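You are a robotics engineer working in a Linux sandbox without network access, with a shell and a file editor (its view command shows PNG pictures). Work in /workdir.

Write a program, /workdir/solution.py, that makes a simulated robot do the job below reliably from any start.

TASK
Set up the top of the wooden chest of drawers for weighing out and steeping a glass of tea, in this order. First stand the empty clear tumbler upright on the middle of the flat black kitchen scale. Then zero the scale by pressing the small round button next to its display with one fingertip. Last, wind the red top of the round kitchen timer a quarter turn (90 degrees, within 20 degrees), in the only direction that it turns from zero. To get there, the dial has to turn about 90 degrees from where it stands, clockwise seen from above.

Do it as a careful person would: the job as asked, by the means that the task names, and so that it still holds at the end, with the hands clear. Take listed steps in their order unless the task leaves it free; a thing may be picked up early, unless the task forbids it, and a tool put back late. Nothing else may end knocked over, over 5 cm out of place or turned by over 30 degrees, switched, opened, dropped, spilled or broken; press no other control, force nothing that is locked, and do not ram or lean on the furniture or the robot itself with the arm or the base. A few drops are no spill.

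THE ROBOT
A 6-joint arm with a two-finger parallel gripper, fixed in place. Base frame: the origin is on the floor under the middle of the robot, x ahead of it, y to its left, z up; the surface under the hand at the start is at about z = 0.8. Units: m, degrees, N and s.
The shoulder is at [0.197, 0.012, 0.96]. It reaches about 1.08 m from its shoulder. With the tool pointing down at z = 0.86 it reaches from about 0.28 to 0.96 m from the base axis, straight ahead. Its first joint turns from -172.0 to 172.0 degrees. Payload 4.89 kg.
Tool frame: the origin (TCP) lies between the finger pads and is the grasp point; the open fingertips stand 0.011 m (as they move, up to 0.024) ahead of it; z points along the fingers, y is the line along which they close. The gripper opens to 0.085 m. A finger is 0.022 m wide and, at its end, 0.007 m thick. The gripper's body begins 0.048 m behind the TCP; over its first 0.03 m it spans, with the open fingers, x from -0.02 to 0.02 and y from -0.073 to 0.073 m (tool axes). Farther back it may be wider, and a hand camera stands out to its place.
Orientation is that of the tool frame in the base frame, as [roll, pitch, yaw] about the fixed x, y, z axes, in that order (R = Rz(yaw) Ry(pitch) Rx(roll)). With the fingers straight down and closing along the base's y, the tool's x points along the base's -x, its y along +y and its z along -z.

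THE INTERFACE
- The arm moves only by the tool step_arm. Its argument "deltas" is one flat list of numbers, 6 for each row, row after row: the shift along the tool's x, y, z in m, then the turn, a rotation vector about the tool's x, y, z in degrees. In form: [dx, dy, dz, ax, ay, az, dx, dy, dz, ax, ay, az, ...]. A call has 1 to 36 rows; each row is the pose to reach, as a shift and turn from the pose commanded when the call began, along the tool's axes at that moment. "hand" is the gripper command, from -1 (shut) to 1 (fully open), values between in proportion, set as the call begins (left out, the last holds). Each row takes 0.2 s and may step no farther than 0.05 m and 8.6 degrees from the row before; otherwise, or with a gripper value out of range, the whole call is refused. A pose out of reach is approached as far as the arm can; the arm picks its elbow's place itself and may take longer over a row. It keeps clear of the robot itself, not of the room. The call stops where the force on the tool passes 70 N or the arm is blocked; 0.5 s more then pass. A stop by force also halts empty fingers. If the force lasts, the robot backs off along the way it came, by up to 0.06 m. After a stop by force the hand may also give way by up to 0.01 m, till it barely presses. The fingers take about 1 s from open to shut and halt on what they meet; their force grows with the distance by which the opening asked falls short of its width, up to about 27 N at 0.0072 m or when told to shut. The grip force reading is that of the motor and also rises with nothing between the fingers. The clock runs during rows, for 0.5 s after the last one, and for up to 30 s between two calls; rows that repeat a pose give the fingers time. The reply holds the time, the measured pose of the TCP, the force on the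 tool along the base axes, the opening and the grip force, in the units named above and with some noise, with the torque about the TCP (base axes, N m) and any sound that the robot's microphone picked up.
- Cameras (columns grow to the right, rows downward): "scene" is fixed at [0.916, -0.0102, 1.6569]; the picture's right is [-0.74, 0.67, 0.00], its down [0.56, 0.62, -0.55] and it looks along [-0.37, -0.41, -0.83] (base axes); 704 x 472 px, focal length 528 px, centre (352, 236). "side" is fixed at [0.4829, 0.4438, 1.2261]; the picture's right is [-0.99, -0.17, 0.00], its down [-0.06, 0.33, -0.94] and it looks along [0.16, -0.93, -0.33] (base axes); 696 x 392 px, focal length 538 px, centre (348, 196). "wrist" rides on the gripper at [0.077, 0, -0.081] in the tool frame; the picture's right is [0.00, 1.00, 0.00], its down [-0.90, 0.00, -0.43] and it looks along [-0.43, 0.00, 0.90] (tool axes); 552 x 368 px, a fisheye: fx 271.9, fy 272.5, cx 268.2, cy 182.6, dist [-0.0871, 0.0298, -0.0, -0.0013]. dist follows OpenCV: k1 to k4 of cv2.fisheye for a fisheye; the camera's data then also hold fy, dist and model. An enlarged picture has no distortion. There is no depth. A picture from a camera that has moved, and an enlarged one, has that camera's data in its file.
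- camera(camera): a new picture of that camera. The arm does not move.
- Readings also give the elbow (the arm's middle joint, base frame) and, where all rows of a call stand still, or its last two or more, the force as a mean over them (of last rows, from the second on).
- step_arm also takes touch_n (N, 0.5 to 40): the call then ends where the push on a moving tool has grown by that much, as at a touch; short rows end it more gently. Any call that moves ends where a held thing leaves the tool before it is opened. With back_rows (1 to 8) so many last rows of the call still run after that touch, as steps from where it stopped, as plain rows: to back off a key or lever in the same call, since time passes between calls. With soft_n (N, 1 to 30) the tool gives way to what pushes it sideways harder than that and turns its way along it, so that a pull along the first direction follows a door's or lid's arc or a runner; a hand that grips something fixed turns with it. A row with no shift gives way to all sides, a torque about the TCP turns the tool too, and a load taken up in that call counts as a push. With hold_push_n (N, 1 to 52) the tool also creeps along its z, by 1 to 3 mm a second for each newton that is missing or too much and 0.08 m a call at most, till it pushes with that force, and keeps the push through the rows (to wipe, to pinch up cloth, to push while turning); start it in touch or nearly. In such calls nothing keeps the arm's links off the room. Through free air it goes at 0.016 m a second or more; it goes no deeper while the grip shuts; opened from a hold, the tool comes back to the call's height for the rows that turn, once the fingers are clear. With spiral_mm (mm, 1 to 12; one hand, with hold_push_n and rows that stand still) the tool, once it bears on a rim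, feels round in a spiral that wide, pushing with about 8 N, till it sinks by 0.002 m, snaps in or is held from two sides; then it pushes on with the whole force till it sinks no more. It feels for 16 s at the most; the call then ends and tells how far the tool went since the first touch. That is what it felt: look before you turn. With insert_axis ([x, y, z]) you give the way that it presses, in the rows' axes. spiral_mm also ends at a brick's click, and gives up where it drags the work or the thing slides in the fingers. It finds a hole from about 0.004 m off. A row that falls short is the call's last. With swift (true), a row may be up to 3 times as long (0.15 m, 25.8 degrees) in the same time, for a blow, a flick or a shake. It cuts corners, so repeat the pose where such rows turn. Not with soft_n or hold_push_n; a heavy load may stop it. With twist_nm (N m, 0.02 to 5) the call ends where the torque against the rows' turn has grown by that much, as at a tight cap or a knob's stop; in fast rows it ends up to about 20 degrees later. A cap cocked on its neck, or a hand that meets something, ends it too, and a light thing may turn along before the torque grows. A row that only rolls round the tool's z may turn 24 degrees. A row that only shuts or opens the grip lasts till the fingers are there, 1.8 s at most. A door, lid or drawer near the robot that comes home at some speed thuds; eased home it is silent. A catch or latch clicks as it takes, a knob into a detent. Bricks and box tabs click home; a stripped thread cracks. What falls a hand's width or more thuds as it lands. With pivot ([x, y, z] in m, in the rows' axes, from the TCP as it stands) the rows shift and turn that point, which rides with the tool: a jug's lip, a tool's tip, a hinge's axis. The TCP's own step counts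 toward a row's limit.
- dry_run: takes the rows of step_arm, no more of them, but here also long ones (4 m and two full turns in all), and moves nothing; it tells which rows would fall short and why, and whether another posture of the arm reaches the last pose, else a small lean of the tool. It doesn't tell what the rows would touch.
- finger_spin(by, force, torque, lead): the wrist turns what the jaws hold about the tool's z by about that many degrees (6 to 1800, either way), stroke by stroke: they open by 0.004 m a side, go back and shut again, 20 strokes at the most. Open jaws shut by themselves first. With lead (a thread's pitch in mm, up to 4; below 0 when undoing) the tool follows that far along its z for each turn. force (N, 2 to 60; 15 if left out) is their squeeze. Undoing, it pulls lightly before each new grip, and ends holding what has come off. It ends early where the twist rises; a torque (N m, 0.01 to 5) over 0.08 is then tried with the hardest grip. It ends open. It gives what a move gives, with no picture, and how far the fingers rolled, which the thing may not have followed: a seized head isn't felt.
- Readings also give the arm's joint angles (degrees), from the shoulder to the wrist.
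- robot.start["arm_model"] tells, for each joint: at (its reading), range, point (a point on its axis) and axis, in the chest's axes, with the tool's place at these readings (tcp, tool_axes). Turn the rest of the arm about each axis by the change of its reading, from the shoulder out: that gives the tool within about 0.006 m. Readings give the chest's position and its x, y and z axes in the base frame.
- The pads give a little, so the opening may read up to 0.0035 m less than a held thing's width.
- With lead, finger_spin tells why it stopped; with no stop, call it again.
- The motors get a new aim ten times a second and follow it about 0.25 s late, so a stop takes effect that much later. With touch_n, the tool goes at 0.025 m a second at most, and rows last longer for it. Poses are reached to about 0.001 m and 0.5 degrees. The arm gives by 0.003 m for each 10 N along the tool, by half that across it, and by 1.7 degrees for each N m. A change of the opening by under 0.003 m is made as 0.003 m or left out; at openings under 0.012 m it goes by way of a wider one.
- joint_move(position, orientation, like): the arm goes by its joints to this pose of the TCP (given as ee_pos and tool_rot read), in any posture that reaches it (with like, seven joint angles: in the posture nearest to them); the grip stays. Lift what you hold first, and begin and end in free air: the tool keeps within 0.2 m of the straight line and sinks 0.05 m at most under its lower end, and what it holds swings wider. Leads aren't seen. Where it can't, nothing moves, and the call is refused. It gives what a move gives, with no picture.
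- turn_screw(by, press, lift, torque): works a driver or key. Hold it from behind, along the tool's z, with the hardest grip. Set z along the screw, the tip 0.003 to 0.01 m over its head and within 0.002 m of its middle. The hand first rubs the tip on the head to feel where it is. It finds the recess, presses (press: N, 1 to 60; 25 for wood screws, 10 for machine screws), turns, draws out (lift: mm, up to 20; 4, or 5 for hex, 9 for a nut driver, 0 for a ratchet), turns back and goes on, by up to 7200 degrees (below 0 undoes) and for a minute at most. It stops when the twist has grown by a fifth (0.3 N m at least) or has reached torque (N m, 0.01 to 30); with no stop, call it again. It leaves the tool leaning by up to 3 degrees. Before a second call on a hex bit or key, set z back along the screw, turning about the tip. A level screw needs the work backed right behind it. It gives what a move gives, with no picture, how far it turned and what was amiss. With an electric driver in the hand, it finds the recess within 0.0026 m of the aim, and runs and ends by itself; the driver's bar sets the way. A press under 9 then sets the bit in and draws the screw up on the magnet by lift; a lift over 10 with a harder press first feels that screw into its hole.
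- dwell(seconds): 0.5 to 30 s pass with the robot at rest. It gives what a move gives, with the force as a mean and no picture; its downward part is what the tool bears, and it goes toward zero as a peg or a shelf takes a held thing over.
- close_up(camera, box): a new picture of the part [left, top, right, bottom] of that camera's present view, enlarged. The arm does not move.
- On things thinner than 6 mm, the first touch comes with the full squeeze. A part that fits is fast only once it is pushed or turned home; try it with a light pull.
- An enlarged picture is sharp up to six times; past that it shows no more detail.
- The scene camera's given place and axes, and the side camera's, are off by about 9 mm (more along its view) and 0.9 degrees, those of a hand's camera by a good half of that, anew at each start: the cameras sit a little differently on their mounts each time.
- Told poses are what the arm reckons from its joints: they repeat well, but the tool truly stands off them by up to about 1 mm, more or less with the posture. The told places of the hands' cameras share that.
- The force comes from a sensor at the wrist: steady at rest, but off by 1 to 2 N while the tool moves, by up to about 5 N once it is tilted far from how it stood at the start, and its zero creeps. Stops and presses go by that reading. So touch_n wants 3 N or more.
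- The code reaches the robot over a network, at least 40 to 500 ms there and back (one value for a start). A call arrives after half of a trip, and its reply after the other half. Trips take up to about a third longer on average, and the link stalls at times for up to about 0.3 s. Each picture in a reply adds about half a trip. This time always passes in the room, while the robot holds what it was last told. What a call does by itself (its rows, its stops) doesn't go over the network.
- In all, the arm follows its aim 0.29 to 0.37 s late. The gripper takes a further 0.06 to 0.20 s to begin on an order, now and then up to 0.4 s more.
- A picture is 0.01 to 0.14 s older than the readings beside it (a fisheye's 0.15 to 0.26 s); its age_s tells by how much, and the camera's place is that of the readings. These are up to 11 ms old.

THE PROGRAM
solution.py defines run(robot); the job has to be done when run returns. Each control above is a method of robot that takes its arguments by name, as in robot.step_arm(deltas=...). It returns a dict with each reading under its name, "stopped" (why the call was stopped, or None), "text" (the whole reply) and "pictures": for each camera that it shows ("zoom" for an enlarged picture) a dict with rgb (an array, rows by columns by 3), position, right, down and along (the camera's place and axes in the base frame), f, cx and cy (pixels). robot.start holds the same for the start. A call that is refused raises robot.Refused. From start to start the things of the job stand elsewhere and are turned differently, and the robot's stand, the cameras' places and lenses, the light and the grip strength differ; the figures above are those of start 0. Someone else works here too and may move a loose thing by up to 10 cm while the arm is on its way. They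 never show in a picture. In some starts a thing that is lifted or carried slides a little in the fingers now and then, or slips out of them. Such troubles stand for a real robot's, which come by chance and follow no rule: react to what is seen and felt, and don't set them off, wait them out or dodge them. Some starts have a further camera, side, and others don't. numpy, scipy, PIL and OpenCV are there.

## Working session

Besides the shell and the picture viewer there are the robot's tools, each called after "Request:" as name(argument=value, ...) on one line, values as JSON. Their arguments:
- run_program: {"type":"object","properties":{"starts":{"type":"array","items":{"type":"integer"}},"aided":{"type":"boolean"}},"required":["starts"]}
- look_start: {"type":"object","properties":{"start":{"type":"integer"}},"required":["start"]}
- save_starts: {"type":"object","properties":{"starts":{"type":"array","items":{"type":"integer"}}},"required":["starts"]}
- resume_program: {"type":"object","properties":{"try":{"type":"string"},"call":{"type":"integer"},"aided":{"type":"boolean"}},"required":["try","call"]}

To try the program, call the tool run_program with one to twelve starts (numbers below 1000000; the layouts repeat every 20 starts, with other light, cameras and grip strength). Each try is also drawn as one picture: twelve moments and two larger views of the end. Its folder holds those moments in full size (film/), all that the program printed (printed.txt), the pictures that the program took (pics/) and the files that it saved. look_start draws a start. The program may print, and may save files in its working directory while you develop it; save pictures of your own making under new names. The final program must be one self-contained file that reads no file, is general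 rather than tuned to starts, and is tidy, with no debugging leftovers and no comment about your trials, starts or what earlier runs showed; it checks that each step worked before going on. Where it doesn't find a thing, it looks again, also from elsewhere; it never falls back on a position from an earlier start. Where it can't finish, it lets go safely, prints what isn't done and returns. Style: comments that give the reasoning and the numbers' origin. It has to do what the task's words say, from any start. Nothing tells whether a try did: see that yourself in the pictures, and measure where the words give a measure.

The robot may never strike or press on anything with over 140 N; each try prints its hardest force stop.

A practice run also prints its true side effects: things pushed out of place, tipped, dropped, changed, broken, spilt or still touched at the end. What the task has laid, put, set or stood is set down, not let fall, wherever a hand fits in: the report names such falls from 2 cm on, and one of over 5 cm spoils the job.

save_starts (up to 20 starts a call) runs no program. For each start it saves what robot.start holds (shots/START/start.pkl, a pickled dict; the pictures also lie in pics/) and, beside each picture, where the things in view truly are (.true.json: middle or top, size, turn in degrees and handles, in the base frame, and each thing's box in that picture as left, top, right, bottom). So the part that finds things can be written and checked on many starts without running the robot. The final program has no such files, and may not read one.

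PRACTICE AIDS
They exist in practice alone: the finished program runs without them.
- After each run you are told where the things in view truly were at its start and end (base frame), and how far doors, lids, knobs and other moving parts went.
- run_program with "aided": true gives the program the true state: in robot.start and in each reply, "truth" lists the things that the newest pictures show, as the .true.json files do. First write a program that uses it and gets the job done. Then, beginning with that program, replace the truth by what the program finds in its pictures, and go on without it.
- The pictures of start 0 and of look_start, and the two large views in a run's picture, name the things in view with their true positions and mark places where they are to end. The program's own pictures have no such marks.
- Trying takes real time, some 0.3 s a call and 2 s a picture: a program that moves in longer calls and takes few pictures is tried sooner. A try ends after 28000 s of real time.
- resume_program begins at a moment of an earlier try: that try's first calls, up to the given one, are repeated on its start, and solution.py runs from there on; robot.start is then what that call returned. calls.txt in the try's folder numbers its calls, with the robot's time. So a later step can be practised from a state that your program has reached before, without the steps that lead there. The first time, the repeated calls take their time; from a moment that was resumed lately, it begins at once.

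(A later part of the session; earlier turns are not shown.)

View /workdir/runs/023_start119/film.png

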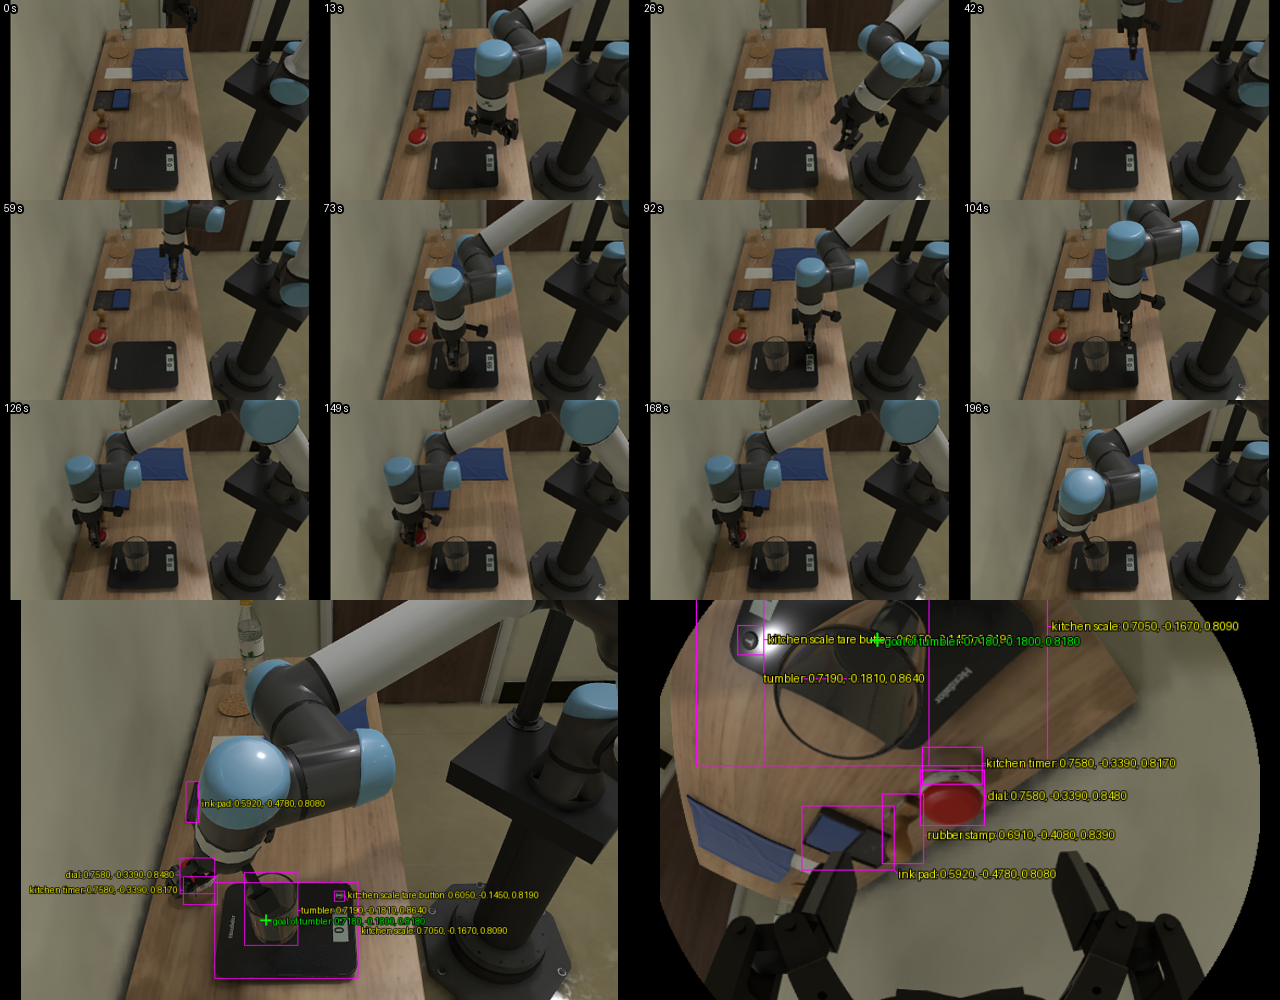

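```bash
cd /workdir && ls runs/023_start119 runs/023_start119/pics runs/023_start119/film && cat runs/023_start119/calls.txt | cut -c1-170 | head -130
```

```text
runs/023_start119:
calls.txt
film
film.png
pics
printed.txt
solution.py

runs/023_start119/film:
00_0s.png
01_13s.png
02_26s.png
03_42s.png
04_59s.png
05_73s.png
06_92s.png
07_104s.png
08_126s.png
09_149s.png
10_168s.png
11_196s.png

runs/023_start119/pics:
000_scene.json
000_scene.png
000_side.json
000_side.png
000_wrist.json
000_wrist.png
001_scene.json
001_scene.png
004_wrist.json
004_wrist.png
006_wrist.json
006_wrist.png
009_wrist.json
009_wrist.png
012_wrist.json
012_wrist.png
014_wrist.json
014_wrist.png
017_wrist.json
017_wrist.png
018_wrist.json
018_wrist.png
020_wrist.json
020_wrist.png
021_scene.json
021_scene.png
023_wrist.json
023_wrist.png
026_wrist.json
026_wrist.png
027_side.json
027_side.png
029_wrist.json
029_wrist.png
032_wrist.json
032_wrist.png
036_wrist.json
036_wrist.png
046_wrist.json
046_wrist.png
055_wrist.json
055_wrist.png
057_wrist.json
057_wrist.png
068_wrist.json
068_wrist.png
069_scene.json
069_scene.png
071_wrist.json
071_wrist.png
073_wrist.json
073_wrist.png
074_zoom.json
074_zoom.png
077_wrist.json
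077_wrist.png
078_zoom.json
078_zoom.png
087_wrist.json
087_wrist.png
090_wrist.json
090_wrist.png
091_zoom.json
091_zoom.png
102_wrist.json
102_wrist.png
103_zoom.json
103_zoom.png
113_wrist.json
113_wrist.png
114_zoom.json
114_zoom.png
125_wrist.json
125_wrist.png
126_zoom.json
126_zoom.png
136_wrist.json
136_wrist.png
137_zoom.json
137_zoom.png
143_wrist.json
143_wrist.png
144_zoom.json
144_zoom.png
146_wrist.json
146_wrist.png
147_zoom.json
147_zoom.png
1 0.1 s camera
2 7.5 s step_arm
3 7.8 s camera
4 10.8 s step_arm
5 10.9 s camera
6 13.5 s step_arm
7 13.7 s camera
8 19.2 s step_arm
9 19.4 s camera
10 22.0 s step_arm
11 22.2 s camera
12 26.2 s step_arm
13 26.5 s camera
14 27.4 s camera
15 29.6 s step_arm
16 29.8 s camera
17 30.7 s camera
18 34.1 s step_arm
19 34.3 s camera
20 36.9 s step_arm
21 37.1 s camera
22 37.6 s camera
23 41.8 s step_arm
24 41.9 s camera
25 44.6 s step_arm
26 44.8 s camera
27 47.9 s step_arm
28 51.2 s step_arm
29 51.4 s camera
30 52.9 s step_arm
31 55.9 s step_arm
32 57.4 s step_arm
33 59.2 s step_arm
34 61.5 s step_arm
35 67.0 s step_arm
36 67.2 s camera
37 69.4 s step_arm
38 73.5 s step_arm
39 74.9 s step_arm
40 76.2 s step_arm
41 78.3 s step_arm
42 79.9 s step_arm
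43 80.1 s camera
44 82.2 s step_arm
45 82.3 s camera
46 84.6 s step_arm
47 86.5 s step_arm
48 91.9 s step_arm
49 96.7 s step_arm
50 98.6 s step_arm
51 101.0 s step_arm
52 102.9 s step_arm
53 103.1 s camera
54 103.9 s camera
55 106.1 s step_arm
56 106.3 s camera
57 109.1 s step_arm
58 109.2 s camera
59 109.6 s close_up
60 113.6 s step_arm
61 113.8 s camera
62 114.1 s close_up
63 114.5 s dry_run
64 114.7 s dry_run
65 114.9 s dry_run
66 115.2 s dry_run
67 116.4 s step_arm
68 119.5 s step_arm
69 121.1 s step_arm
70 121.3 s camera
71 125.5 s step_arm
72 125.7 s camera
73 126.0 s close_up
74 127.4 s dwell
75 129.7 s step_arm
76 131.1 s step_arm
77 132.4 s dwell
78 134.6 s step_arm
79 136.1 s step_arm
80 137.5 s step_arm
81 139.8 s step_arm
82 140.0 s camera
83 140.3 s close_up
84 141.8 s dwell
85 143.9 s step_arm
86 145.3 s step_arm
87 146.6 s dwell
88 148.8 s step_arm
89 150.3 s step_arm
90 151.7 s step_arm
91 154.0 s step_arm
92 154.3 s camera
93 154.6 s close_up
94 155.9 s dwell
95 158.2 s step_arm
96 159.7 s step_arm
97 161.0 s dwell
98 163.3 s step_arm
99 164.7 s step_arm
100 166.2 s step_arm
101 168.4 s step_arm
102 168.7 s camera
103 168.9 s close_up
104 170.3 s dwell
105 172.6 s step_arm
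106 174.0 s step_arm
107 175.2 s dwell
108 177.4 s step_arm
109 178.9 s step_arm
110 180.4 s step_arm
111 182.4 s step_arm
112 182.6 s camera
113 182.9 s close_up
114 185.2 s step_arm
115 186.7 s step_arm
116 188.4 s step_arm
117 190.8 s step_arm
118 191.0 s camera
119 191.3 s close_up
120 195.3 s step_arm
121 195.6 s camera
122 195.9 s close_up
```

```bash
cd /workdir && sed -n 1,520p solution.py
```

```text
"""Stand the tumbler on the kitchen scale, zero the scale, then wind the timer a quarter turn.

The fixed cameras are off by a centimetre or two, so they only tell where to look. What the
fingers are to touch is measured with the hand camera just beforehand, because someone may have
moved it, and each step is checked by sight or feel before the next one begins.

Units are m, degrees and N. An azimuth counts anticlockwise from the base's x, seen from above.
"""
from collections import namedtuple
from functools import partial

import cv2
import numpy as np
from scipy import ndimage, optimize
from scipy.spatial.transform import Rotation

UPRIGHT = np.eye(3)
UP = UPRIGHT[2]
ROUGH_TOP_Z = 0.80                  # from the task; the camera's calibration refines it

# The sizes of the things, measured on them. Heights count from the surface they stand on.
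GLASS_HEIGHT, GLASS_RADIUS, GLASS_WALL = 0.092, 0.040, 0.002
GLASS_GRIP = GLASS_HEIGHT - 0.022   # as deep as the fingers go before their joints meet the rim
SCALE_HEIGHT, SCALE_HALF, SCALE_CORNER = 0.018, (0.110, 0.085), 0.020
# Places on the scale, from the middle of its body: real toward the display, imaginary leftward.
PAN_AT, DISPLAY_AT, BUTTON_AT = -0.018, 0.0863, 0.085 + 0.055j
DISPLAY_HALF, BUTTON_HEIGHT = (0.01235, 0.0303), 0.003
TIMER_RADIUS = 0.031
DIAL_OUTLINE = np.array([(0.0307, 0.0498), (0.0287, 0.0564), (0.0257, 0.0579), (0.0144, 0.062)])
BAND_HEIGHTS = np.arange(0.0370, 0.0491, 0.0004)    # the numbered white band, which turns
MARK_HEIGHTS = np.arange(0.0250, 0.0301, 0.0005)    # the red index mark on the body, which stays

# The gripper, and the outermost corners of one side (y >= 0) of the hand in the tool frame.
FULL_OPENING = 0.085
HAND_CORNERS = np.array([
    (0.011, 0.050, 0.015), (-0.011, 0.050, 0.015),                              # fingertip
    (0.011, 0.056, -0.020), (-0.011, 0.056, -0.020),                            # finger joint
    (0.017, 0.075, -0.037), (-0.017, 0.075, -0.037),                            # knuckle
    (0.017, 0.068, -0.092), (-0.017, 0.068, -0.092),
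    (0.064, 0.014, -0.095), (0.088, 0.014, -0.084), (0.088, 0.0, -0.084),       # camera
    (0.098, 0.014, -0.105),
    (-0.054, 0.020, -0.084), (-0.054, 0.020, -0.120), (-0.065, 0.030, -0.242)])  # back and wrist

Wall = namedtuple('Wall', 'yaw distance')           # the plane p . heading(yaw) = distance
Glass = namedtuple('Glass', 'foot lean', defaults=[UPRIGHT])    # the middle of its base, its axes


class Trouble(Exception):
    """A step cannot be finished."""


# ---------------------------------------------------------------------------------- geometry

def heading(azimuth):
    angle = np.radians(azimuth)
    return np.stack([np.cos(angle), np.sin(angle), np.zeros_like(angle)], axis=-1)


def azimuth_of(vector):
    return np.degrees(np.arctan2(vector[1], vector[0]))


def wrapped(angle):
    return (angle + 180) % 360 - 180


def at_height(point, z):
    return np.array([point[0], point[1], z])


def level_distance(a, b):
    return np.linalg.norm((a - b)[..., :2], axis=-1)


def level_grid(centre, reach, step):
    ticks = np.arange(-round(reach / step), round(reach / step) + 1) * step
    x, y = np.meshgrid(ticks, ticks, indexing='ij')
    return centre + np.stack([x, y, np.zeros_like(x)], axis=-1)


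def hand_axes(yaw, tilt=0.0):
    """Fingers down and the camera looking toward azimuth yaw; tilt swings the fingers that way."""
    return Rotation.from_euler('ZY', [yaw, -tilt], degrees=True).as_matrix() @ np.diag([-1, 1, -1])


def hand_clearance(position, axes, wall, glass_foot):
    """The smallest gap between the hand at this pose and the wall or the tumbler."""
    corners = position + np.vstack([HAND_CORNERS, HAND_CORNERS * [1, -1, 1]]) @ axes.T
    beside = level_distance(corners, glass_foot) - GLASS_RADIUS
    above = corners[:, 2] - glass_foot[2] - GLASS_HEIGHT
    return min(wall.distance - (corners @ heading(wall.yaw)).max(),
               np.hypot(beside.clip(0), above.clip(0)).min())


class Scale:
    """The scale's pose: the middle of its top, and the azimuth from there to the display."""

    def __init__(self, centre, yaw):
        self.centre, self.yaw = centre, yaw
        self.ink = self.corners = None      # the display's lettering and corners, once seen close

    def point(self, place):
        offset = np.asarray(place) * np.exp(1j * np.radians(self.yaw))
        return self.centre + np.stack([offset.real, offset.imag, 0 * offset.real], axis=-1)

    def covers(self, points, margin=0.0):
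        offset = points - self.centre
        return ((abs(offset @ heading(self.yaw)) < SCALE_HALF[0] + margin)
                & (abs(offset @ heading(self.yaw + 90)) < SCALE_HALF[1] + margin))

    def edge_facing(self, azimuth, near):
        """The place where the top's rounded outline faces that way; on a side, the nearest."""
        way = heading(azimuth - self.yaw)[:2]
        offset = (near - self.centre) @ heading(self.yaw + np.array([0, 90])).T
        core = np.subtract(SCALE_HALF, SCALE_CORNER)
        return self.point((np.clip(offset + way, -core, core) + SCALE_CORNER * way) @ [1, 1j])

    def display_corners(self):
        signs = np.array([(1, 1), (-1, 1), (-1, -1), (1, -1)])
        return self.point(DISPLAY_AT + (signs * DISPLAY_HALF) @ [1, 1j])


# ---------------------------------------------------------------------------------- pictures

def told_axes(picture):
    axes = np.column_stack([picture['right'], picture['down'], picture['along']])
    return Rotation.from_matrix(axes).as_matrix()


class View:
    """A picture and the pose of its camera, read by points of the base frame."""

    def __init__(self, picture, pose=None):
        self.picture = picture
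        self.position, self.axes = pose or (np.asarray(picture['position']), told_axes(picture))
        self.rgb = np.asarray(picture['rgb'], np.float32)
        self.grey = self.rgb.mean(axis=2)
        # Logarithms make contrast independent of the light; the offset tames grain in the blacks.
        self.logs = np.log(self.grey + 12)
        red, green, blue = np.moveaxis(cv2.GaussianBlur(self.rgb, (0, 0), 0.8), -1, 0)
        self.redness = (red - np.maximum(green, blue)) / (red + 10)     # dial 0.65, wood 0.2
        self.hue = np.log(np.dstack([red + 6, green + 6]) / np.dstack([green + 6, blue + 6]))

    def righted(self, lean, pivot):
        """This view in a frame that is turned about the pivot till a leaning thing is upright."""
        return View(self.picture, (pivot + (self.position - pivot) @ lean, lean.T @ self.axes))

    def project(self, points):
        """Column, row, and whether the point is in the picture."""
        lens = self.picture
        x, y, z = np.moveaxis((points - self.position) @ self.axes, -1, 0)
        if lens.get('model') == 'fisheye':
            radius = np.hypot(x, y) + 1e-12
            angle = np.arctan2(radius, z)
            gain = angle * np.polyval([*lens['dist'][::-1], 1], angle ** 2) / radius
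            ahead = angle < np.radians(58)          # the picture is black beyond 60 degrees
        else:
            gain, ahead = 1 / np.maximum(z, 0.01), z > 0.01
        u = lens['cx'] - 0.5 + lens['f'] * gain * x     # cx and cy count from a pixel's corner
        v = lens['cy'] - 0.5 + lens.get('fy', lens['f']) * gain * y
        rows, columns = self.grey.shape
        return u, v, ahead & (u > 1) & (u < columns - 2) & (v > 1) & (v < rows - 2)

    def sample(self, image, points, step=0.0):
        """The image at a 2D array of points, smoothed to suit their spacing, and which are seen."""
        sigma = 0.45 * step / self.pixel_size(points)
        if sigma > 0.5:
            image = cv2.GaussianBlur(image, (0, 0), sigma)
        u, v, seen = self.project(points)
        return cv2.remap(image, u.astype(np.float32), v.astype(np.float32), cv2.INTER_LINEAR,
                         borderMode=cv2.BORDER_REPLICATE), seen

    def pixel_size(self, points):
        middle = points.reshape(-1, 3).mean(axis=0)
        return np.linalg.norm(middle - self.position) / self.picture['f']

    def aim(self, z):
        """Where the camera looks at height z; a flat gaze is cut short."""
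        along = self.axes[:, 2]
        return at_height(self.position + along * (z - self.position[2]) / min(along[2], -0.5), z)


def slopes_of(values, seen, blur):
    """The gradient on a level grid as complex numbers, zero near what is not seen."""
    along_x, along_y = np.gradient(cv2.GaussianBlur(values, (0, 0), blur))
    return (along_x + 1j * along_y) * ndimage.binary_erosion(seen, iterations=int(2 * blur) + 1)


def best_places(score, grid, floor):
    """Up to three distinct peaks of a score over a grid, the best first."""
    places = []
    while len(places) < 3 and score.max() > floor:
        places.append(grid[np.unravel_index(score.argmax(), score.shape)])
        score = np.where(level_distance(grid, places[-1]) < 0.05, 0, score)
    return places


def find_edges(view, image, points, normals, reach):
    """How far along each normal the image rises most steeply, and by how much it rises there."""
    step = 0.0002
    offsets = np.arange(-reach, reach + step / 2, step)
    values, seen = view.sample(image, points[:, None] + offsets[:, None] * normals[:, None])
    width = max(0.7 * view.pixel_size(points) / step, 1.0)
    rise = ndimage.gaussian_filter1d(values, width, axis=1, order=1, mode='nearest') * 2.5 * width
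    return offsets[rise.argmax(axis=1)], rise.max(axis=1) * seen.all(axis=1)


def fit_offsets(basis, offsets, rise):
    """A linear fit to edge offsets that sheds outliers, and which edges agree with it.

    A rise of 0.1 (a tenth of the brightness) is well above the grain; a true edge lies within
    half a millimetre of the fit.
    """
    weights = strength = np.clip(rise / 0.3, 0.001, 1)
    for tolerance in 0.0003 * np.array([6, 4, 3, 2, 1.5, 1, 1, 1]):
        root = np.sqrt(weights)
        fit = np.linalg.lstsq(basis * root[:, None], offsets * root, rcond=None)[0]
        miss = offsets - basis @ fit
        weights = strength / (1 + (miss / tolerance) ** 2) ** 2
    return fit, (abs(miss) < 0.0005) & (rise > 0.1)


def fit_round(view, image, foot, outline, wall=None):
    """Fit an upright round thing, given as rings (radius, height), to where the image rises.

    If it is a dark line of thickness wall, its inner edge is used as well. Returns its foot, how
    much wider it looks than it should, and the share of its outline that is seen.
    """
    outward = heading(np.arange(0, 360, 4.0))
    radii, heights = np.transpose(outline)
    depths = view.position[2] - foot[2] - heights
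    gains = depths[0] / depths      # carries each ring along its rays to the level of the first
    signs, excesses = np.array([1, -1] if wall else [1]), np.zeros(2 if wall else 1)
    basis = np.vstack([np.column_stack([sign * outward[:, :2], np.tile(own, (len(outward), 1))])
                       for sign, own in zip(signs, np.diag(signs))])
    for reach in (0.004, 0.003, 0.002, 0.0015):
        middles = view.position + (foot + heights[:, None] * UP - view.position) * gains[:, None]
        rings = middles[:, None] + (radii * gains)[:, None, None] * outward
        points = rings[(rings * outward).sum(axis=2).argmax(axis=0), np.arange(len(outward))]
        edges = [find_edges(view, image, points + (excess - inset) * outward, sign * outward, reach)
                 for sign, excess, inset in zip(signs, excesses, (0, wall))]
        fit, agree = fit_offsets(basis, *np.hstack(edges))
        foot, excesses = foot + at_height(fit, 0), excesses + fit[2:]
    return foot, excesses.mean(), agree.reshape(len(signs), -1).any(axis=0).mean()


# ---------------------------------------------------------------------------------- the scale

def rectangle_edges(middle, half, corner, step):
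    """Points on a rectangle's straight sides and their outward normals, as complex numbers."""
    points, normals = [], []
    for side, normal in enumerate([1, 1j, -1, -1j]):
        length = half[1 - side % 2] - corner
        run = np.arange(-length + step / 2, length, step)
        points.append(middle + normal * (half[side % 2] + 1j * run))
        normals.append(np.full(len(run), normal))
    return np.concatenate(points), np.concatenate(normals)


def spot_scale(view, near, reach):
    """The scale's pose to 3 mm and 3 degrees: a dark rectangle with a bright one at one end."""
    step = 0.003
    grid = level_grid(near + SCALE_HEIGHT * UP, reach + 0.14, step)
    slopes = slopes_of(*view.sample(view.logs, grid, step), blur=0.8)
    slopes = (slopes / (abs(slopes) + 0.06)).astype(np.complex64)   # direction counts, not contrast
    body, body_normals = rectangle_edges(0, SCALE_HALF, SCALE_CORNER, step)
    display, display_normals = rectangle_edges(DISPLAY_AT, DISPLAY_HALF, 0.002, step / 2)
    points = np.concatenate([body, display]) / step
    normals = np.concatenate([body_normals / len(body), -display_normals / len(display)]) / 2
    size = int(abs(points).max()) + 2
    best, found = 0.4, []           # a perfect match scores 1, the scale 0.45 to 0.85
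    for yaw in np.arange(0, 360, 3.0):
        turn = np.exp(1j * np.radians(yaw))
        cells = np.round(points * turn) + size * (1 + 1j)
        kernel = np.zeros((2 * size + 1, 2 * size + 1), np.complex64)
        np.add.at(kernel, (cells.real.astype(int), cells.imag.astype(int)), normals * turn)
        score = sum(cv2.filter2D(part(slopes).copy(), -1, part(kernel).copy(),
                                 borderType=cv2.BORDER_CONSTANT) for part in (np.real, np.imag))
        if score.max() > best:
            best, found = score.max(), [Scale(best_places(score, grid, 0)[0], yaw)]
    return found


def fit_display(view, scale):
    """The display's corners where its four edges meet, or None if glare or a finger hides one."""
    corners = scale.display_corners()
    run = np.linspace(0.1, 0.9, 25)
    for reach in (0.0045, 0.002, 0.0015):
        lines, shares = [], []
        for a, b in zip(corners, np.roll(corners, -1, axis=0)):
            inward = np.cross(UP, b - a) / np.linalg.norm(b - a)
            edges = find_edges(view, view.grey / 50, a + run[:, None] * (b - a),
                               np.tile(inward, (len(run), 1)), reach)
            fit, agree = fit_offsets(np.column_stack([1 - run, run]), *edges)
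            ends = [at_height(end + offset * inward, 1) for end, offset in zip((a, b), fit)]
            lines.append(np.cross(*ends))       # homogeneous, so that lines meet by a cross product
            shares.append(agree.mean())
        meets = np.cross(np.roll(lines, 1, axis=0), lines)
        corners = np.array([at_height(meet / meet[2], scale.centre[2]) for meet in meets])
    return corners if min(shares) > 0.6 else None


def measure_scale(view, near):
    """The scale's pose to a millimetre with its display's lettering and corners, or None."""
    for rough in spot_scale(view, near, 0.13):
        corners = fit_display(view, rough)
        if corners is not None:
            yaw = azimuth_of(corners[0] + corners[1] - corners[2] - corners[3]) - 90
            scale = Scale(corners.mean(axis=0) - DISPLAY_AT * heading(yaw), yaw)
            across, along = (np.arange(0.002 - half, half - 0.002, 0.0005) for half in DISPLAY_HALF)
            grey, _ = view.sample(view.grey, scale.point(DISPLAY_AT + across[:, None] + 1j * along))
            paper = ndimage.grey_closing(grey, size=15)     # 7 mm, wider than any stroke
            scale.ink = cv2.GaussianBlur(1 - grey / (paper + 1), (0, 0), 2)
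            scale.corners = corners
            return scale
    return None


def same_reading(ink, other):
    """Like lettering correlates at over 0.9, a weight with the zero at under 0.5."""
    return np.corrcoef(ink.ravel(), other.ravel())[0, 1] > 0.75


# ---------------------------------------------------------------------------------- the tumbler

def rim_score(view, feet, step, on_black):
    """For each possible foot of the tumbler, the share of its rim that shows as a dark line.

    The glass is all but invisible; only its rim is darker than what lies on either side of it.
    On the black scale nothing is darker, and it is compared with the glass inside it alone.
    """
    logs, seen = view.sample(view.logs, feet + GLASS_HEIGHT * UP, step)
    seen = ndimage.binary_erosion(seen, iterations=3).astype(np.float32)
    radius = GLASS_RADIUS - GLASS_WALL / 2
    gap = max(0.003, 2 * view.pixel_size(feet))

    def shifted(values, offset):
        matrix = np.float32([[1, 0, offset[1] / step], [0, 1, offset[0] / step]])
        return cv2.warpAffine(values, matrix, values.shape[::-1], borderMode=cv2.BORDER_REPLICATE,
                              flags=cv2.INTER_LINEAR | cv2.WARP_INVERSE_MAP)

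    ways = heading(np.arange(0, 360, 7.5))
    score = np.zeros_like(logs)
    for way in ways:
        inner, line, outer = (shifted(logs, (radius + d) * way) for d in (-gap, 0, gap))
        dip = np.where(on_black, inner, np.minimum(inner, outer)) - line
        score += np.clip(dip / 0.12, 0, 1) * shifted(seen, radius * way)
    return score / len(ways)


def spot_tumbler(view, near, reach, scale):
    """Likely poses of the tumbler standing on the top or, a little higher, on the scale."""
    step = 0.002
    low = level_grid(near, reach + GLASS_RADIUS, step)
    high = low + SCALE_HEIGHT * UP
    on_scale = scale.covers(low)
    score = np.where(on_scale, rim_score(view, high, step, True), rim_score(view, low, step, False))
    feet = np.where(on_scale[..., None], high, low)
    return [Glass(foot) for foot in best_places(score, feet, 0.3)]


def spot_leaning_tumbler(view, near, scale):
    """Likely poses of a tumbler that has slipped down on the scale's edge near this point.

    Its base then spans the 18 mm step and leans outward by 17 to 23 degrees.
    """
    step, poses = 0.002, []
    for azimuth in scale.yaw + np.arange(0, 360, 15):
        edge, outward = scale.edge_facing(azimuth, near), heading(azimuth)
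        if level_distance(edge, near) < 0.08:
            lean = Rotation.from_rotvec(20 * np.cross(UP, outward), degrees=True).as_matrix()
            feet = level_grid(edge, 0.1, step)
            spans = abs((feet - edge) @ outward - GLASS_RADIUS / 2) < GLASS_RADIUS / 2
            score = rim_score(view.righted(lean, edge), feet, step, False) * spans
            poses += [Glass(edge + lean @ (foot - edge), lean)
                      for foot in best_places(score, feet, 0.3)]
    return poses


def measure_tumbler(view, poses):
    """Of these rough poses the one that shows the tumbler's rim best, to a millimetre, or None."""
    best, found = 0.45, None        # the rim shows along over half its length, wood grain a third
    for near, lean in poses:
        foot, excess, share = fit_round(view.righted(lean, near), view.logs, near,
                                        [(GLASS_RADIUS, GLASS_HEIGHT)], GLASS_WALL)
        if share > best and abs(excess) < 0.003:
            best, found = share, Glass(near + lean @ (foot - near), lean)
    return found


def plan_route(view, start, goal, scale):
    """The corner of a two-legged low route for the tumbler that keeps clear of other things.

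    Whatever differs in hue from the bare wood is taken to be in the way; shadows and the glass
    do not. The map is drawn at the height of the carried foot, where such things would be met.
    """
    step = 0.004
    middle = at_height((start + goal) / 2, goal[2] + 0.02)
    grid = level_grid(middle, 0.35, step)
    hue, seen = view.sample(view.hue, grid, step)
    open_top = seen & ~scale.covers(grid, 0.015)
    wood = np.median(hue[open_top & (level_distance(grid, middle) < 0.14)], axis=0)
    clutter = open_top & (np.linalg.norm(hue - wood, axis=2) > 0.11)    # grain stays under 0.08
    button = level_distance(grid, scale.point(BUTTON_AT)) < step    # a slip there would press it
    room = ndimage.distance_transform_edt(~ndimage.binary_opening(clutter) & ~button) * step
    room -= GLASS_RADIUS

    def cost(corner):
        path = np.vstack([np.linspace(start, corner, 20), np.linspace(corner, goal, 20)])
        cells = ((path - grid[0, 0])[:, :2] / step).T
        lack = (0.03 - ndimage.map_coordinates(room, cells, order=1, mode='nearest')).clip(0)
        legs = np.array([level_distance(start, corner), level_distance(corner, goal)])
        return legs @ (1 + (lack.reshape(2, -1) ** 2).mean(axis=1) / 0.01 ** 2)

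    corners = level_grid(middle, 0.12, 0.015).reshape(-1, 3)
    return min(corners, key=lambda corner: cost(corner) + 0.01 * level_distance(corner, middle))


# ---------------------------------------------------------------------------------- the timer

def spot_timer(view, near, reach):
    """Likely feet of the timer: the middles of strongly red patches about as large as its top."""
    step = 0.003
    feet = level_grid(near, reach + TIMER_RADIUS, step)
    redness, seen = view.sample(view.redness, feet + DIAL_OUTLINE[:2, 1].mean() * UP, step)
    red = ((redness > 0.45) & seen).astype(np.float32)
    return best_places(ndimage.gaussian_filter(red, 0.018 / step), feet, 0.3)  # the whole top: 0.77


def measure_timer(view, foot):
    """The timer's foot to a millimetre or two, or None if its red top is not there."""
    foot, excess, share = fit_round(view, -view.redness, foot, DIAL_OUTLINE)
    return foot if share > 0.35 and abs(excess) < 0.003 else None


def unwrap_timer(view, image, foot, heights):
    """The timer's side rolled out, two columns to a degree, and which columns face the camera."""
    outward = heading(np.arange(0, 360, 0.5))
    strip, seen = view.sample(image, foot + TIMER_RADIUS * outward + heights[:, None, None] * UP)
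    sight = at_height(view.position - foot, 0) - TIMER_RADIUS * outward
    facing = (sight * outward).sum(axis=1) > 0.35 * np.linalg.norm(sight, axis=1)
    return strip, facing & seen.all(axis=0)


def read_band(view, foot):
    """The ticks and numerals of the dial's band, seen from between the fingers; NaN where hidden.

    Returns None if the dial is not there. Under the hand its glossy top mirrors dark, so only
    the near half of its outline counts.
    """
    foot, excess, share = fit_round(view, -view.redness, foot, DIAL_OUTLINE)
    if share < 0.25 or abs(excess) > 0.004:
        return None
    # From so close, a millimetre of depth stretches the band, so the depth is taken from its size.
    sight = view.position - foot - DIAL_OUTLINE[0, 1] * UP
    foot = foot + sight * excess / (TIMER_RADIUS + excess)
    logs, seen = unwrap_timer(view, view.logs, foot, BAND_HEIGHTS)
    ink = ndimage.grey_closing(logs, size=(1, 21), mode='wrap') - logs      # takes out the shading
    ink = ndimage.gaussian_filter(ink, 1.5)
    return np.where(seen, ink - ink[:, seen].mean(axis=1, keepdims=True), np.nan)


def band_turn(before, after, stroke):
    """By how much the band has turned clockwise in a stroke, or None if nothing matches.

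    The ticks repeat every 6 degrees, and a third of the band has no numeral. So a turn that
    differs from the fingers' own has to match clearly better before it is believed.
    """
    turns = np.arange(-4, stroke + 4, 0.5)
    matches = np.zeros(len(turns))
    for index, turn in enumerate(turns):
        turned = np.roll(before, -int(2 * turn), axis=1)
        both = np.isfinite(turned + after)
        if both.sum() > 1000:
            matches[index] = np.corrcoef(turned[both], after[both])[0, 1]
    best = np.argmax(matches + 0.15 * (abs(turns - stroke) < 3))
    return turns[best] if matches[best] > 0.6 else None


def find_mark(view, foot):
    """The azimuth of the index mark on the timer's body, or None if it faces away."""
    redness, seen = unwrap_timer(view, view.redness, foot, MARK_HEIGHTS)
    redness = np.median(redness, axis=0) * seen
    return redness.argmax() / 2 if redness.max() > 0.4 else None    # the mark 0.65, the body 0.2


def find_wall(view, scale):
    """The wall, taken to rise from the top's back edge; None if that edge is not seen.

    The scale faces its user, so the edge lies behind it, within 45 degrees of square. It is the
    longest straight line there across which the wood's reddish hue ends.
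    """
    step = 0.005
    near = scale.centre - SCALE_HEIGHT * UP
    grid = level_grid(near, 0.8, step)
    slopes = slopes_of(*view.sample(view.hue[..., 0].copy(), grid, step), blur=1.5)
    steepness = abs(slopes)
    # Only the crest of each slope counts, so that a line's length is the number of its cells.
    across = np.array([slopes.real, slopes.imag]) / (steepness + 1e-9)
    crest = steepness > 0.006
    for sign in (-1, 1):
        cells = np.indices(steepness.shape) + sign * across
        crest &= steepness >= ndimage.map_coordinates(steepness, cells, order=1)
    points, falls = grid[crest] - near, np.degrees(np.angle(-slopes[crest]))
    longest, wall = 0.15, None
    for yaw in scale.yaw + 180 + np.arange(-44, 44.1, 0.5):
        depths = points[abs(wrapped(falls - yaw)) < 18] @ heading(yaw)
        counts, bins = np.histogram(depths, np.arange(0.08, 0.6, 0.001))
        lengths = np.convolve(counts, np.hanning(15), 'same') * step
        if lengths.max() > longest:
            longest = lengths.max()
            wall = Wall(wrapped(yaw), near @ heading(yaw) + bins[lengths.argmax()])
    return wall


# ---------------------------------------------------------------------------------- the arm

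class Arm:
    """Straight moves to poses of the base frame, and pictures from the hand camera."""
```

```bash
cd /workdir && sed -n 521,1020p solution.py
```

```text
    def __init__(self, robot):
        self.robot, self.reading = robot, robot.start
        # Rows count from the commanded pose, which is not reported, so it is tracked here.
        self.aim_position, self.aim_axes = self.position, self.axes
        picture = robot.start['pictures']['wrist']
        self.camera_offset = self.axes.T @ (picture['position'] - self.position)
        self.camera_axes = self.axes.T @ told_axes(picture)
        self.mount = np.zeros(6)    # the camera's shift and turn from its told seat, in its axes

    @property
    def position(self):
        return np.array(self.reading['ee_pos'], float)

    @property
    def axes(self):
        return Rotation.from_euler('xyz', self.reading['tool_rot'], degrees=True).as_matrix()

    @property
    def width(self):
        return self.reading['width']

    def row_to(self, position, axes):
        turn = Rotation.from_matrix(self.aim_axes.T @ axes).as_rotvec(degrees=True)
        return np.concatenate([self.aim_axes.T @ (position - self.aim_position), turn])

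    def reaches(self, position, axes):
        reply = self.robot.dry_run(deltas=self.row_to(position, axes).tolist())
        return 'every row is in reach' in reply['text']

    def move(self, position, axes=None, step=0.04, turn=8.0, **options):
        """Move in rows of this step and turn; tell whether the hand got there.

        Two last rows stand still, since the arm lags by 0.3 s and its pictures by as much again.
        """
        axes = self.aim_axes if axes is None else axes
        row = self.row_to(position, axes)
        count = np.ceil(max(np.linalg.norm(row[:3]) / step, np.linalg.norm(row[3:]) / turn))
        count = int(np.clip(count, 1, 34))
        shares = np.minimum(np.arange(1, count + 3) / count, 1)
        self.reading = self.robot.step_arm(deltas=np.outer(shares, row).ravel().tolist(), **options)
        arrived = not self.reading['stopped'] and 'out of reach' not in self.reading['text']
        self.aim_position = position if arrived else self.position
        self.aim_axes = axes if arrived or np.linalg.norm(row[3:]) < 0.1 else self.axes
        return arrived

    def travel(self, position, axes=None):
        """Move through free air, as far as the arm reaches."""
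        self.move(position, axes)
        if self.reading['stopped']:
            raise Trouble('the arm was stopped on its way')
        # Unloaded, the arm is within 1 mm and 0.5 degrees of its aim; more is a tracking error.
        error = self.row_to(self.position, self.axes)
        if np.linalg.norm(error[:3]) > 0.001:
            self.aim_position = self.position
        if np.linalg.norm(error[3:]) > 0.7:
            self.aim_axes = self.axes

    def rise_to(self, z):
        if self.aim_position[2] < z:
            self.move(at_height(self.aim_position, z), step=0.02)

    def grip(self, opening):
        self.reading = self.robot.step_arm(deltas=[0.0] * 6, hand=2 * opening / FULL_OPENING - 1)

    def upward_force(self):
        self.reading = self.robot.dwell(seconds=0.5)
        return self.reading.get('mean force', self.reading['contact_force'])[2]

    def camera_pose(self, picture, position, mount):
        """The hand camera's pose, tied to the TCP so that eye and fingers share their errors."""
        axes = told_axes(picture)
        return (position + axes @ (self.camera_axes.T @ self.camera_offset + mount[:3]),
                axes @ Rotation.from_rotvec(mount[3:]).as_matrix())

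    def look(self):
        picture = self.robot.camera(camera='wrist')['pictures']['wrist']
        return View(picture, self.camera_pose(picture, self.position, self.mount))

    def look_closer(self, view, point, reach):
        """An enlargement of what the view shows within reach of the point."""
        u, v, _ = view.project(point)
        half = reach / view.pixel_size(point)
        box = np.clip([u - half, v - half, u + half, v + half], 0, view.grey.shape[::-1] * 2)
        picture = self.robot.close_up(camera='wrist', box=[int(b) for b in box])['pictures']['zoom']
        return View(picture, (view.position, view.axes))

    def position_facing(self, point, axes, distance):
        """The TCP that, with these axes, has the point in the middle of the picture."""
        return point - axes @ (self.camera_offset + distance * self.camera_axes[:, 2])

    def calibrate(self, sightings, scale):
        """Fit the camera's seat so that all sightings of the display agree; return the scale's z.

        A sighting is (view, TCP, corners). The seat is told only to some 5 mm and 0.5 degrees,
        while the open fingers clear the tumbler by 2.6 mm. Returns None if they do not agree.
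        """
        def misses(x):
            mount, model = x[:6], Scale(x[6:9], x[9]).display_corners()
            errors = []
            for view, position, corners in sightings:
                eye, axes = self.camera_pose(view.picture, position, mount)
                rays = (corners - view.position) @ view.axes @ axes.T
                errors.append((eye + rays * (x[8] - eye[2]) / rays[:, 2:] - model)[:, :2].ravel())
            return np.concatenate(errors)

        def weighted(x):
            """Each error against its usual size; a camera is told worst along its view."""
            return np.r_[misses(x) / 0.0003, x[:3] / [0.004, 0.004, 0.008],
                         x[3:6] / np.radians(0.4), (x[8] - ROUGH_TOP_Z - SCALE_HEIGHT) / 0.004]

        guess = np.r_[self.mount, scale.centre, scale.yaw]
        fit = optimize.least_squares(weighted, guess, x_scale='jac').x
        if misses(fit).std() > 0.0005:      # sharp corners agree to 0.2 mm
            return None
        self.mount = fit[:6]
        return fit[8]


# ---------------------------------------------------------------------------------- the job

class Job:
    def __init__(self, robot):
        self.robot, self.arm = robot, Arm(robot)
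        self.top = ROUGH_TOP_Z
        self.scale = self.wall = self.glass = self.zero_ink = None

    @property
    def safe_z(self):
        """A height at which the fingertips pass 3 cm over the tumbler, even on the scale."""
        return self.top + SCALE_HEIGHT + GLASS_HEIGHT + 0.05

    @property
    def facing(self):
        """The hand's usual yaw: camera at the display's end of the scale, away from the wall."""
        return self.scale.yaw + 180

    def hover(self, point, height, axes):
        """Bring the hand over a point, no nearer to the wall than the hand is wide."""
        position = at_height(point, self.top + height)
        if self.wall:
            normal = heading(self.wall.yaw)
            position -= normal * max(position @ normal - self.wall.distance + 0.08, 0)
        self.arm.rise_to(self.safe_z)
        self.arm.travel(position, axes)

    # ------------------------------------------------------------------------------ searching

    def overviews(self):
        """Wide views to search in: from the fixed cameras, then from an arc round the robot.

        The arc passes through the hand's start, so it is in free air; going along it also
        takes the arm out of the fixed cameras' way.
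        """
        def fixed(name):
            return View(self.robot.camera(camera=name)['pictures'][name])

        start = self.robot.start
        yield from (fixed(name) for name in ('scene', 'side') if name in start['pictures'])
        for swing in (0, -30, -60, 30, 60):
            yaw = azimuth_of(start['ee_pos']) + swing
            self.hover(np.hypot(*start['ee_pos'][:2]) * heading(yaw), 0.3, hand_axes(yaw, 10))
            yield self.arm.look()
            yield fixed('scene')

    def locate(self, name, hint, spot, inspect):
        """Inspect the place where a thing was last seen, then every place that a search offers."""
        found = None if hint is None else inspect(hint)
        if found is not None:
            return found
        for view in self.overviews():
            for guess in spot(view, view.aim(self.top), 0.6):
                found = inspect(guess)
                if found is not None:
                    return found
        raise Trouble(f'the {name} was not found')

    def on_top(self, point):
        """Whether a thing can stand here: in reach and, as far as is known, before the wall."""
        return (0.25 < np.hypot(*point[:2]) < 1.15
                and (not self.wall or point @ heading(self.wall.yaw) < self.wall.distance + 0.02))

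    def inspect_scale(self, guess):
        if not self.on_top(guess.centre):
            return None
        yaw = self.facing if self.scale else azimuth_of(guess.centre)
        for aside in (0, 0.06, -0.06):      # another viewpoint moves a glare off the display
            self.hover(guess.centre - 0.07 * heading(yaw) + aside * heading(yaw + 90), 0.2,
                       hand_axes(yaw))
            scale = measure_scale(self.arm.look(), at_height(guess.centre, self.top))
            if scale:
                return scale
        return None

    def find_scale(self):
        self.scale = self.locate('scale', self.scale, spot_scale, self.inspect_scale)

    def inspect_tumbler(self, guess):
        if not self.on_top(guess.foot):
            return None
        self.hover(guess.foot, guess.foot[2] - self.top + 0.2, hand_axes(self.facing))
        view, near = self.arm.look(), at_height(guess.foot, self.top)
        return measure_tumbler(view, spot_tumbler(view, near, 0.12, self.scale)
                               + spot_leaning_tumbler(view, near, self.scale))

    def find_tumbler(self):
        self.glass = self.locate('tumbler', self.glass, partial(spot_tumbler, scale=self.scale),
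                                 self.inspect_tumbler)

    def view_timer(self, foot, side):
        """Look down at the timer from the front or, by side degrees, from beside it."""
        axes = hand_axes(self.wall.yaw + side, 25)
        position = self.arm.position_facing(foot + 0.045 * UP, axes, 0.29)
        self.hover(position, position[2] - self.top, axes)
        return self.arm.look()

    def inspect_timer(self, guess):
        if not self.on_top(guess):
            return None
        for side in (0, 30, -30):
            view = self.view_timer(guess, side)
            for rough in spot_timer(view, guess, 0.13):
                foot = measure_timer(view, rough)
                if foot is not None:
                    wall = find_wall(view, self.scale)      # now seen right behind the timer
                    if wall and abs(wall.distance - self.wall.distance) < 0.02:
                        self.wall = wall
                    return foot
        return None

    # ------------------------------------------------------------------------------ preparing

    def prepare(self):
        """Find the scale, calibrate the hand camera on its display, and find the wall."""
        # Opposite yaws tell the camera's shift from the scale's place, two heights tell its turn
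        # from its shift, and a tilt tells its height from the top's. As (yaw, tilt, distance):
        poses = [(70, 0, 0.23), (70, 0, 0.14), (-70, 0, 0.14), (-70, 0, 0.23), (0, 25, 0.17)]
        for aside in (0, 0.03, -0.03):
            self.find_scale()
            target = self.scale.point(DISPLAY_AT + 1j * aside)
            sightings = []
            for yaw, tilt, distance in poses:
                axes = hand_axes(self.facing + yaw, tilt)
                self.arm.travel(target - distance * axes[:, 2], axes)
                view = self.arm.look()
                scale = measure_scale(view, at_height(self.scale.centre, self.top))
                if scale:
                    sightings.append((view, self.arm.position, scale.corners))
            scale_z = self.arm.calibrate(sightings, self.scale) if len(sightings) >= 4 else None
            if scale_z is not None:
                break
        else:
            raise Trouble("the hand camera could not be calibrated on the scale's display")
        self.top = scale_z - SCALE_HEIGHT - 0.0005      # the display stands that much proud
        self.wall = find_wall(self.arm.look(), self.scale)
        if not self.wall:
            walls = (find_wall(view, self.scale) for view in self.overviews())
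            self.wall = next(filter(None, walls), None)
        if not self.wall:
            raise Trouble("the top's back edge was not found")
        self.find_scale()
        self.zero_ink = self.scale.ink

    # ------------------------------------------------------------------------------ the tumbler

    def stand_tumbler(self):
        """Fetch the tumbler, again after each slip, till it is seen standing on the pan."""
        self.prepare()
        for turn in (0, 0, 45, -45) * 2:    # another yaw helps if something is in a finger's way
            self.find_tumbler()
            pan = self.scale.point(PAN_AT)
            if level_distance(self.glass.foot, pan) < 0.03:
                self.find_scale()
                pan = self.scale.point(PAN_AT)
                off = level_distance(self.glass.foot, pan)
                if off < 0.008 and not same_reading(self.scale.ink, self.zero_ink):
                    return f"it is {1000 * off:.0f} mm from the pan's middle and is being weighed"
            self.hover((self.glass.foot + pan) / 2, 0.25, hand_axes(self.facing))
            view = self.arm.look()
            self.scale = measure_scale(view, at_height(self.scale.centre, self.top)) or self.scale
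            corner = plan_route(view, self.glass.foot, self.scale.point(PAN_AT), self.scale)
            if self.grip_tumbler(self.facing + turn):
                self.carry_tumbler(corner)
            self.let_go()
        raise Trouble('the tumbler could not be brought to the middle of the scale')

    def holds_tumbler(self):
        """The glass tapers and the pads give, so a grip reads 2 to 3 mm under the rim's width."""
        return self.arm.width > 2 * GLASS_RADIUS - 0.007 and self.arm.reading['finger_force'] > 5

    def grip_tumbler(self, yaw):
        """Take the tumbler from above, along its axis, after a last look from just over its rim."""
        arm, lean = self.arm, self.glass.lean
        above = (GLASS_HEIGHT + 0.022) * lean[:, 2]     # the fingertips are then 1 cm over the rim
        self.hover(self.glass.foot + above, self.safe_z - self.top, lean @ hand_axes(yaw))
        if not arm.move(self.glass.foot + above, step=0.005, touch_n=5):
            return False
        glass = measure_tumbler(arm.look(), [self.glass])
        if glass is None:
            return False
        self.glass = glass
        arm.travel(glass.foot + above)
        if not arm.move(glass.foot + GLASS_GRIP * lean[:, 2], step=0.005, touch_n=4):
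            return False
        # 8 mm short of the glass is the full force. Told to shut, the fingers would go on closing
        # after a slip and drag the tumbler by its rim.
        arm.grip(2 * GLASS_RADIUS - 0.011)
        return self.holds_tumbler()

    def carry_tumbler(self, corner):
        """Carry the tumbler low, its foot 2 cm above the pan, so that a slip is a short fall."""
        arm, axes = self.arm, hand_axes(self.facing)
        z = self.top + SCALE_HEIGHT + 0.02 + GLASS_GRIP

        def carry_to(*points):
            for point in points:
                arrived = arm.move(at_height(point, z), axes, step=0.015, turn=4)
                self.glass = Glass(at_height(arm.position, self.top))
                if not (arrived and self.holds_tumbler()):
                    return False
            return True

        start = self.glass.foot
        # Stopping 2 cm short of the pan's middle keeps the whole display in the picture.
        if not carry_to(start, corner, self.scale.point(PAN_AT + 0.02)):
            return
        scale = measure_scale(arm.look(), at_height(self.scale.centre, self.top))
        if scale:
            self.scale = scale
            carry_to(scale.point(PAN_AT))
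        else:
            carry_to(corner, start)

    def let_go(self):
        """Set down by touch what is held, open, and lift the hand clear."""
        arm = self.arm
        # With the fingers 3 cm under the rim, deeper than they can go, the foot is on the top.
        lowest = self.top + GLASS_HEIGHT - 0.03
        for _ in range(4):      # a jolt can pass for a touch, so two have to agree
            z = arm.position[2]
            if self.holds_tumbler():
                arm.move(at_height(arm.aim_position, lowest), step=0.0015, touch_n=5)
            if z - arm.position[2] < 0.003:
                break
        arm.grip(FULL_OPENING)
        arm.rise_to(self.safe_z)

    # ------------------------------------------------------------------------------ the button

    def zero_scale(self):
        """Press the button with one finger, the other passing down beside the scale."""
        arm = self.arm
        opening = 0.04
        # The middle of the finger's end: it is 7 mm thick and, half shut, 22 mm ahead of the TCP.
        fingertip = np.array([0, opening / 2 + 0.0035, 0.022])
        for force in (6, 9, 12):    # the button gives at about 3 N
            axes = hand_axes(self.facing)
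            touch = self.scale.point(BUTTON_AT) + BUTTON_HEIGHT * UP - axes @ fingertip
            arm.grip(opening)
            self.hover(touch, self.safe_z - self.top, axes)
            if arm.move(touch + 0.012 * UP, step=0.005, touch_n=5):
                arm.move(touch - 0.007 * UP, step=0.001, touch_n=force)
            self.let_go()
            self.find_scale()
            if same_reading(self.scale.ink, self.zero_ink):
                return 'the display reads as it did with the pan empty'
        raise Trouble('the display does not read zero')

    # ------------------------------------------------------------------------------ the timer

    def wind_timer(self):
        """Wind the dial against its body, aiming 4 degrees over: it runs down by 6 a minute."""
        foot, wound = None, 0.0
        for _ in range(4):
            foot = self.locate('timer', foot, spot_timer, self.inspect_timer)
            mark = self.index_mark(foot)
            turned = self.turn_dial(foot, 94 - wound)
            if turned and mark is not None:
                mark_now = self.index_mark(foot)
                turned -= 0 if mark_now is None else wrapped(mark - mark_now)
            wound += turned
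            if wound > 84:
                return f'the dial has turned by {wound:.0f} degrees'
        raise Trouble(f'the dial is wound by only {wound:.0f} degrees')

    def index_mark(self, near):
        """The azimuth of the mark on the timer's body, or None if it faces the wall."""
        for side in (50, -50):
            view = self.view_timer(near, side)
            foot = measure_timer(view, near)
            if foot is not None:
                mark = find_mark(self.arm.look_closer(view, foot + 0.035 * UP, 0.05), foot)
                if mark is not None:
                    return mark
        return None

    @staticmethod
    def dial_grip(foot, yaw, tilt):
        """The pose with the pads' ends on the dial's axis and their tips 5 mm clear of the body."""
        axes = hand_axes(yaw, tilt)
        return foot + 0.0495 * UP - 0.012 * axes[:, 2], axes

    def plan_stroke(self, foot, stroke):
        """The yaw to begin a stroke at, and the tilt, that leave the hand the most room.

        Tilting brings a far timer into reach and takes the hand off the wall, but lowers the
        camera toward the tumbler. Past 2 cm of room, the plainer pose is better.
        """
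        # The timer may overhang the back edge, but the wall is certainly behind it.
        behind = foot @ heading(self.wall.yaw) + TIMER_RADIUS
        wall = Wall(self.wall.yaw, max(self.wall.distance, behind))
        options = []
        for tilt in range(0, 27, 2):
            for side in range(-60, 61, 5):
                yaw = wall.yaw + side + stroke / 2
                poses = [self.dial_grip(foot, yaw - part * stroke, tilt) for part in (0, 0.5, 1)]
                room = min(hand_clearance(*pose, wall, self.glass.foot) for pose in poses)
                if room > 0:
                    options.append((1e-4 * tilt + 2e-5 * abs(side) - min(room, 0.02), yaw, tilt))
        too_steep = -1
        for _, yaw, tilt in sorted(options):
            if tilt > too_steep:
                ends = [self.dial_grip(foot, yaw - part * stroke, tilt) for part in (0, 1)]
                # 7 cm back along the fingers is where the hand comes in from.
                if all(self.arm.reaches(position - back * axes[:, 2], axes)
                       for position, axes in ends for back in (0.07, -0.005)):
                    return yaw, tilt
                too_steep = tilt
        raise Trouble('there is no room to grip the dial')

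    def turn_dial(self, foot, angle):
        """Turn the dial clockwise in short strokes; return the turn that its band showed.

        A stroke under 30 degrees, the spacing of the long ticks, can be read off the band and
        needs little room. Nothing is done if the timer is no longer where it was.
        """
        arm = self.arm
        longest, opening = 25, 2 * TIMER_RADIUS + 0.015
        yaw, tilt = self.plan_stroke(foot, longest)
        position, axes = self.dial_grip(foot, yaw, tilt)
        entry = position - 0.07 * axes[:, 2]
        arm.grip(opening)
        self.hover(entry, self.safe_z - self.top + 0.02, axes)
        arm.travel(entry)
        foot, band, turned = measure_timer(arm.look(), foot), None, 0.0
        if foot is not None and arm.move(*self.dial_grip(foot, yaw, tilt), step=0.005, touch_n=5):
            band = self.look_at_band(foot)
        for _ in range(7):
            if band is None or turned > angle - 3:
                break
            stroke = min(longest, angle - turned + 1)
            held = self.stroke_dial(foot, yaw, tilt, stroke)
            arm.grip(opening)
            arm.move(*self.dial_grip(foot, yaw, tilt), turn=6)
            if not held:
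                break
            before, band = band, self.look_at_band(foot)
            turn = None if band is None else band_turn(before, band, stroke)
            # A firm grip was felt, so an unread stroke counts in full rather than being repeated.
            turned += stroke if turn is None else turn
        arm.move(entry, step=0.015)
        self.let_go()
        return turned

    def look_at_band(self, foot):
        return read_band(self.arm.look_closer(self.arm.look(), foot + 0.045 * UP, 0.042), foot)

    def stroke_dial(self, foot, yaw, tilt, stroke):
        """Grip the dial, press the timer on the top so that its body stays, and turn.

        Tells whether it did; nothing is turned without the right width and a firm push.
        """
        arm = self.arm
        position, axes = self.dial_grip(foot, yaw, tilt)
        free = arm.upward_force()
        arm.grip(0)
        if abs(arm.width - 2 * TIMER_RADIUS) > 0.004:
            return False
        # The arm gives about 1 mm for 2 N. With 4 N the body still creeps; with 7 N it holds.
        for depth in (0.004, 0.006, 0.008):
            arm.move(position - depth * UP)
            if arm.upward_force() - free > 6:
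                position, axes = self.dial_grip(foot, yaw - stroke, tilt)
                arm.move(position - depth * UP, axes, turn=5)
                arm.move(position)
                return True
        return False


def run(robot):
    job = Job(robot)
    steps = [('stand the tumbler on the scale', job.stand_tumbler),
             ('zero the scale', job.zero_scale),
             ('wind the timer', job.wind_timer)]
    for done, (name, step) in enumerate(steps):
        try:
            print(f'Done: {name}; {step()}.')
        except (Trouble, robot.Refused) as trouble:
            job.let_go()
            print(f'Stopped: {trouble}. Not done:', '; '.join(name for name, _ in steps[done:]))
            return
```

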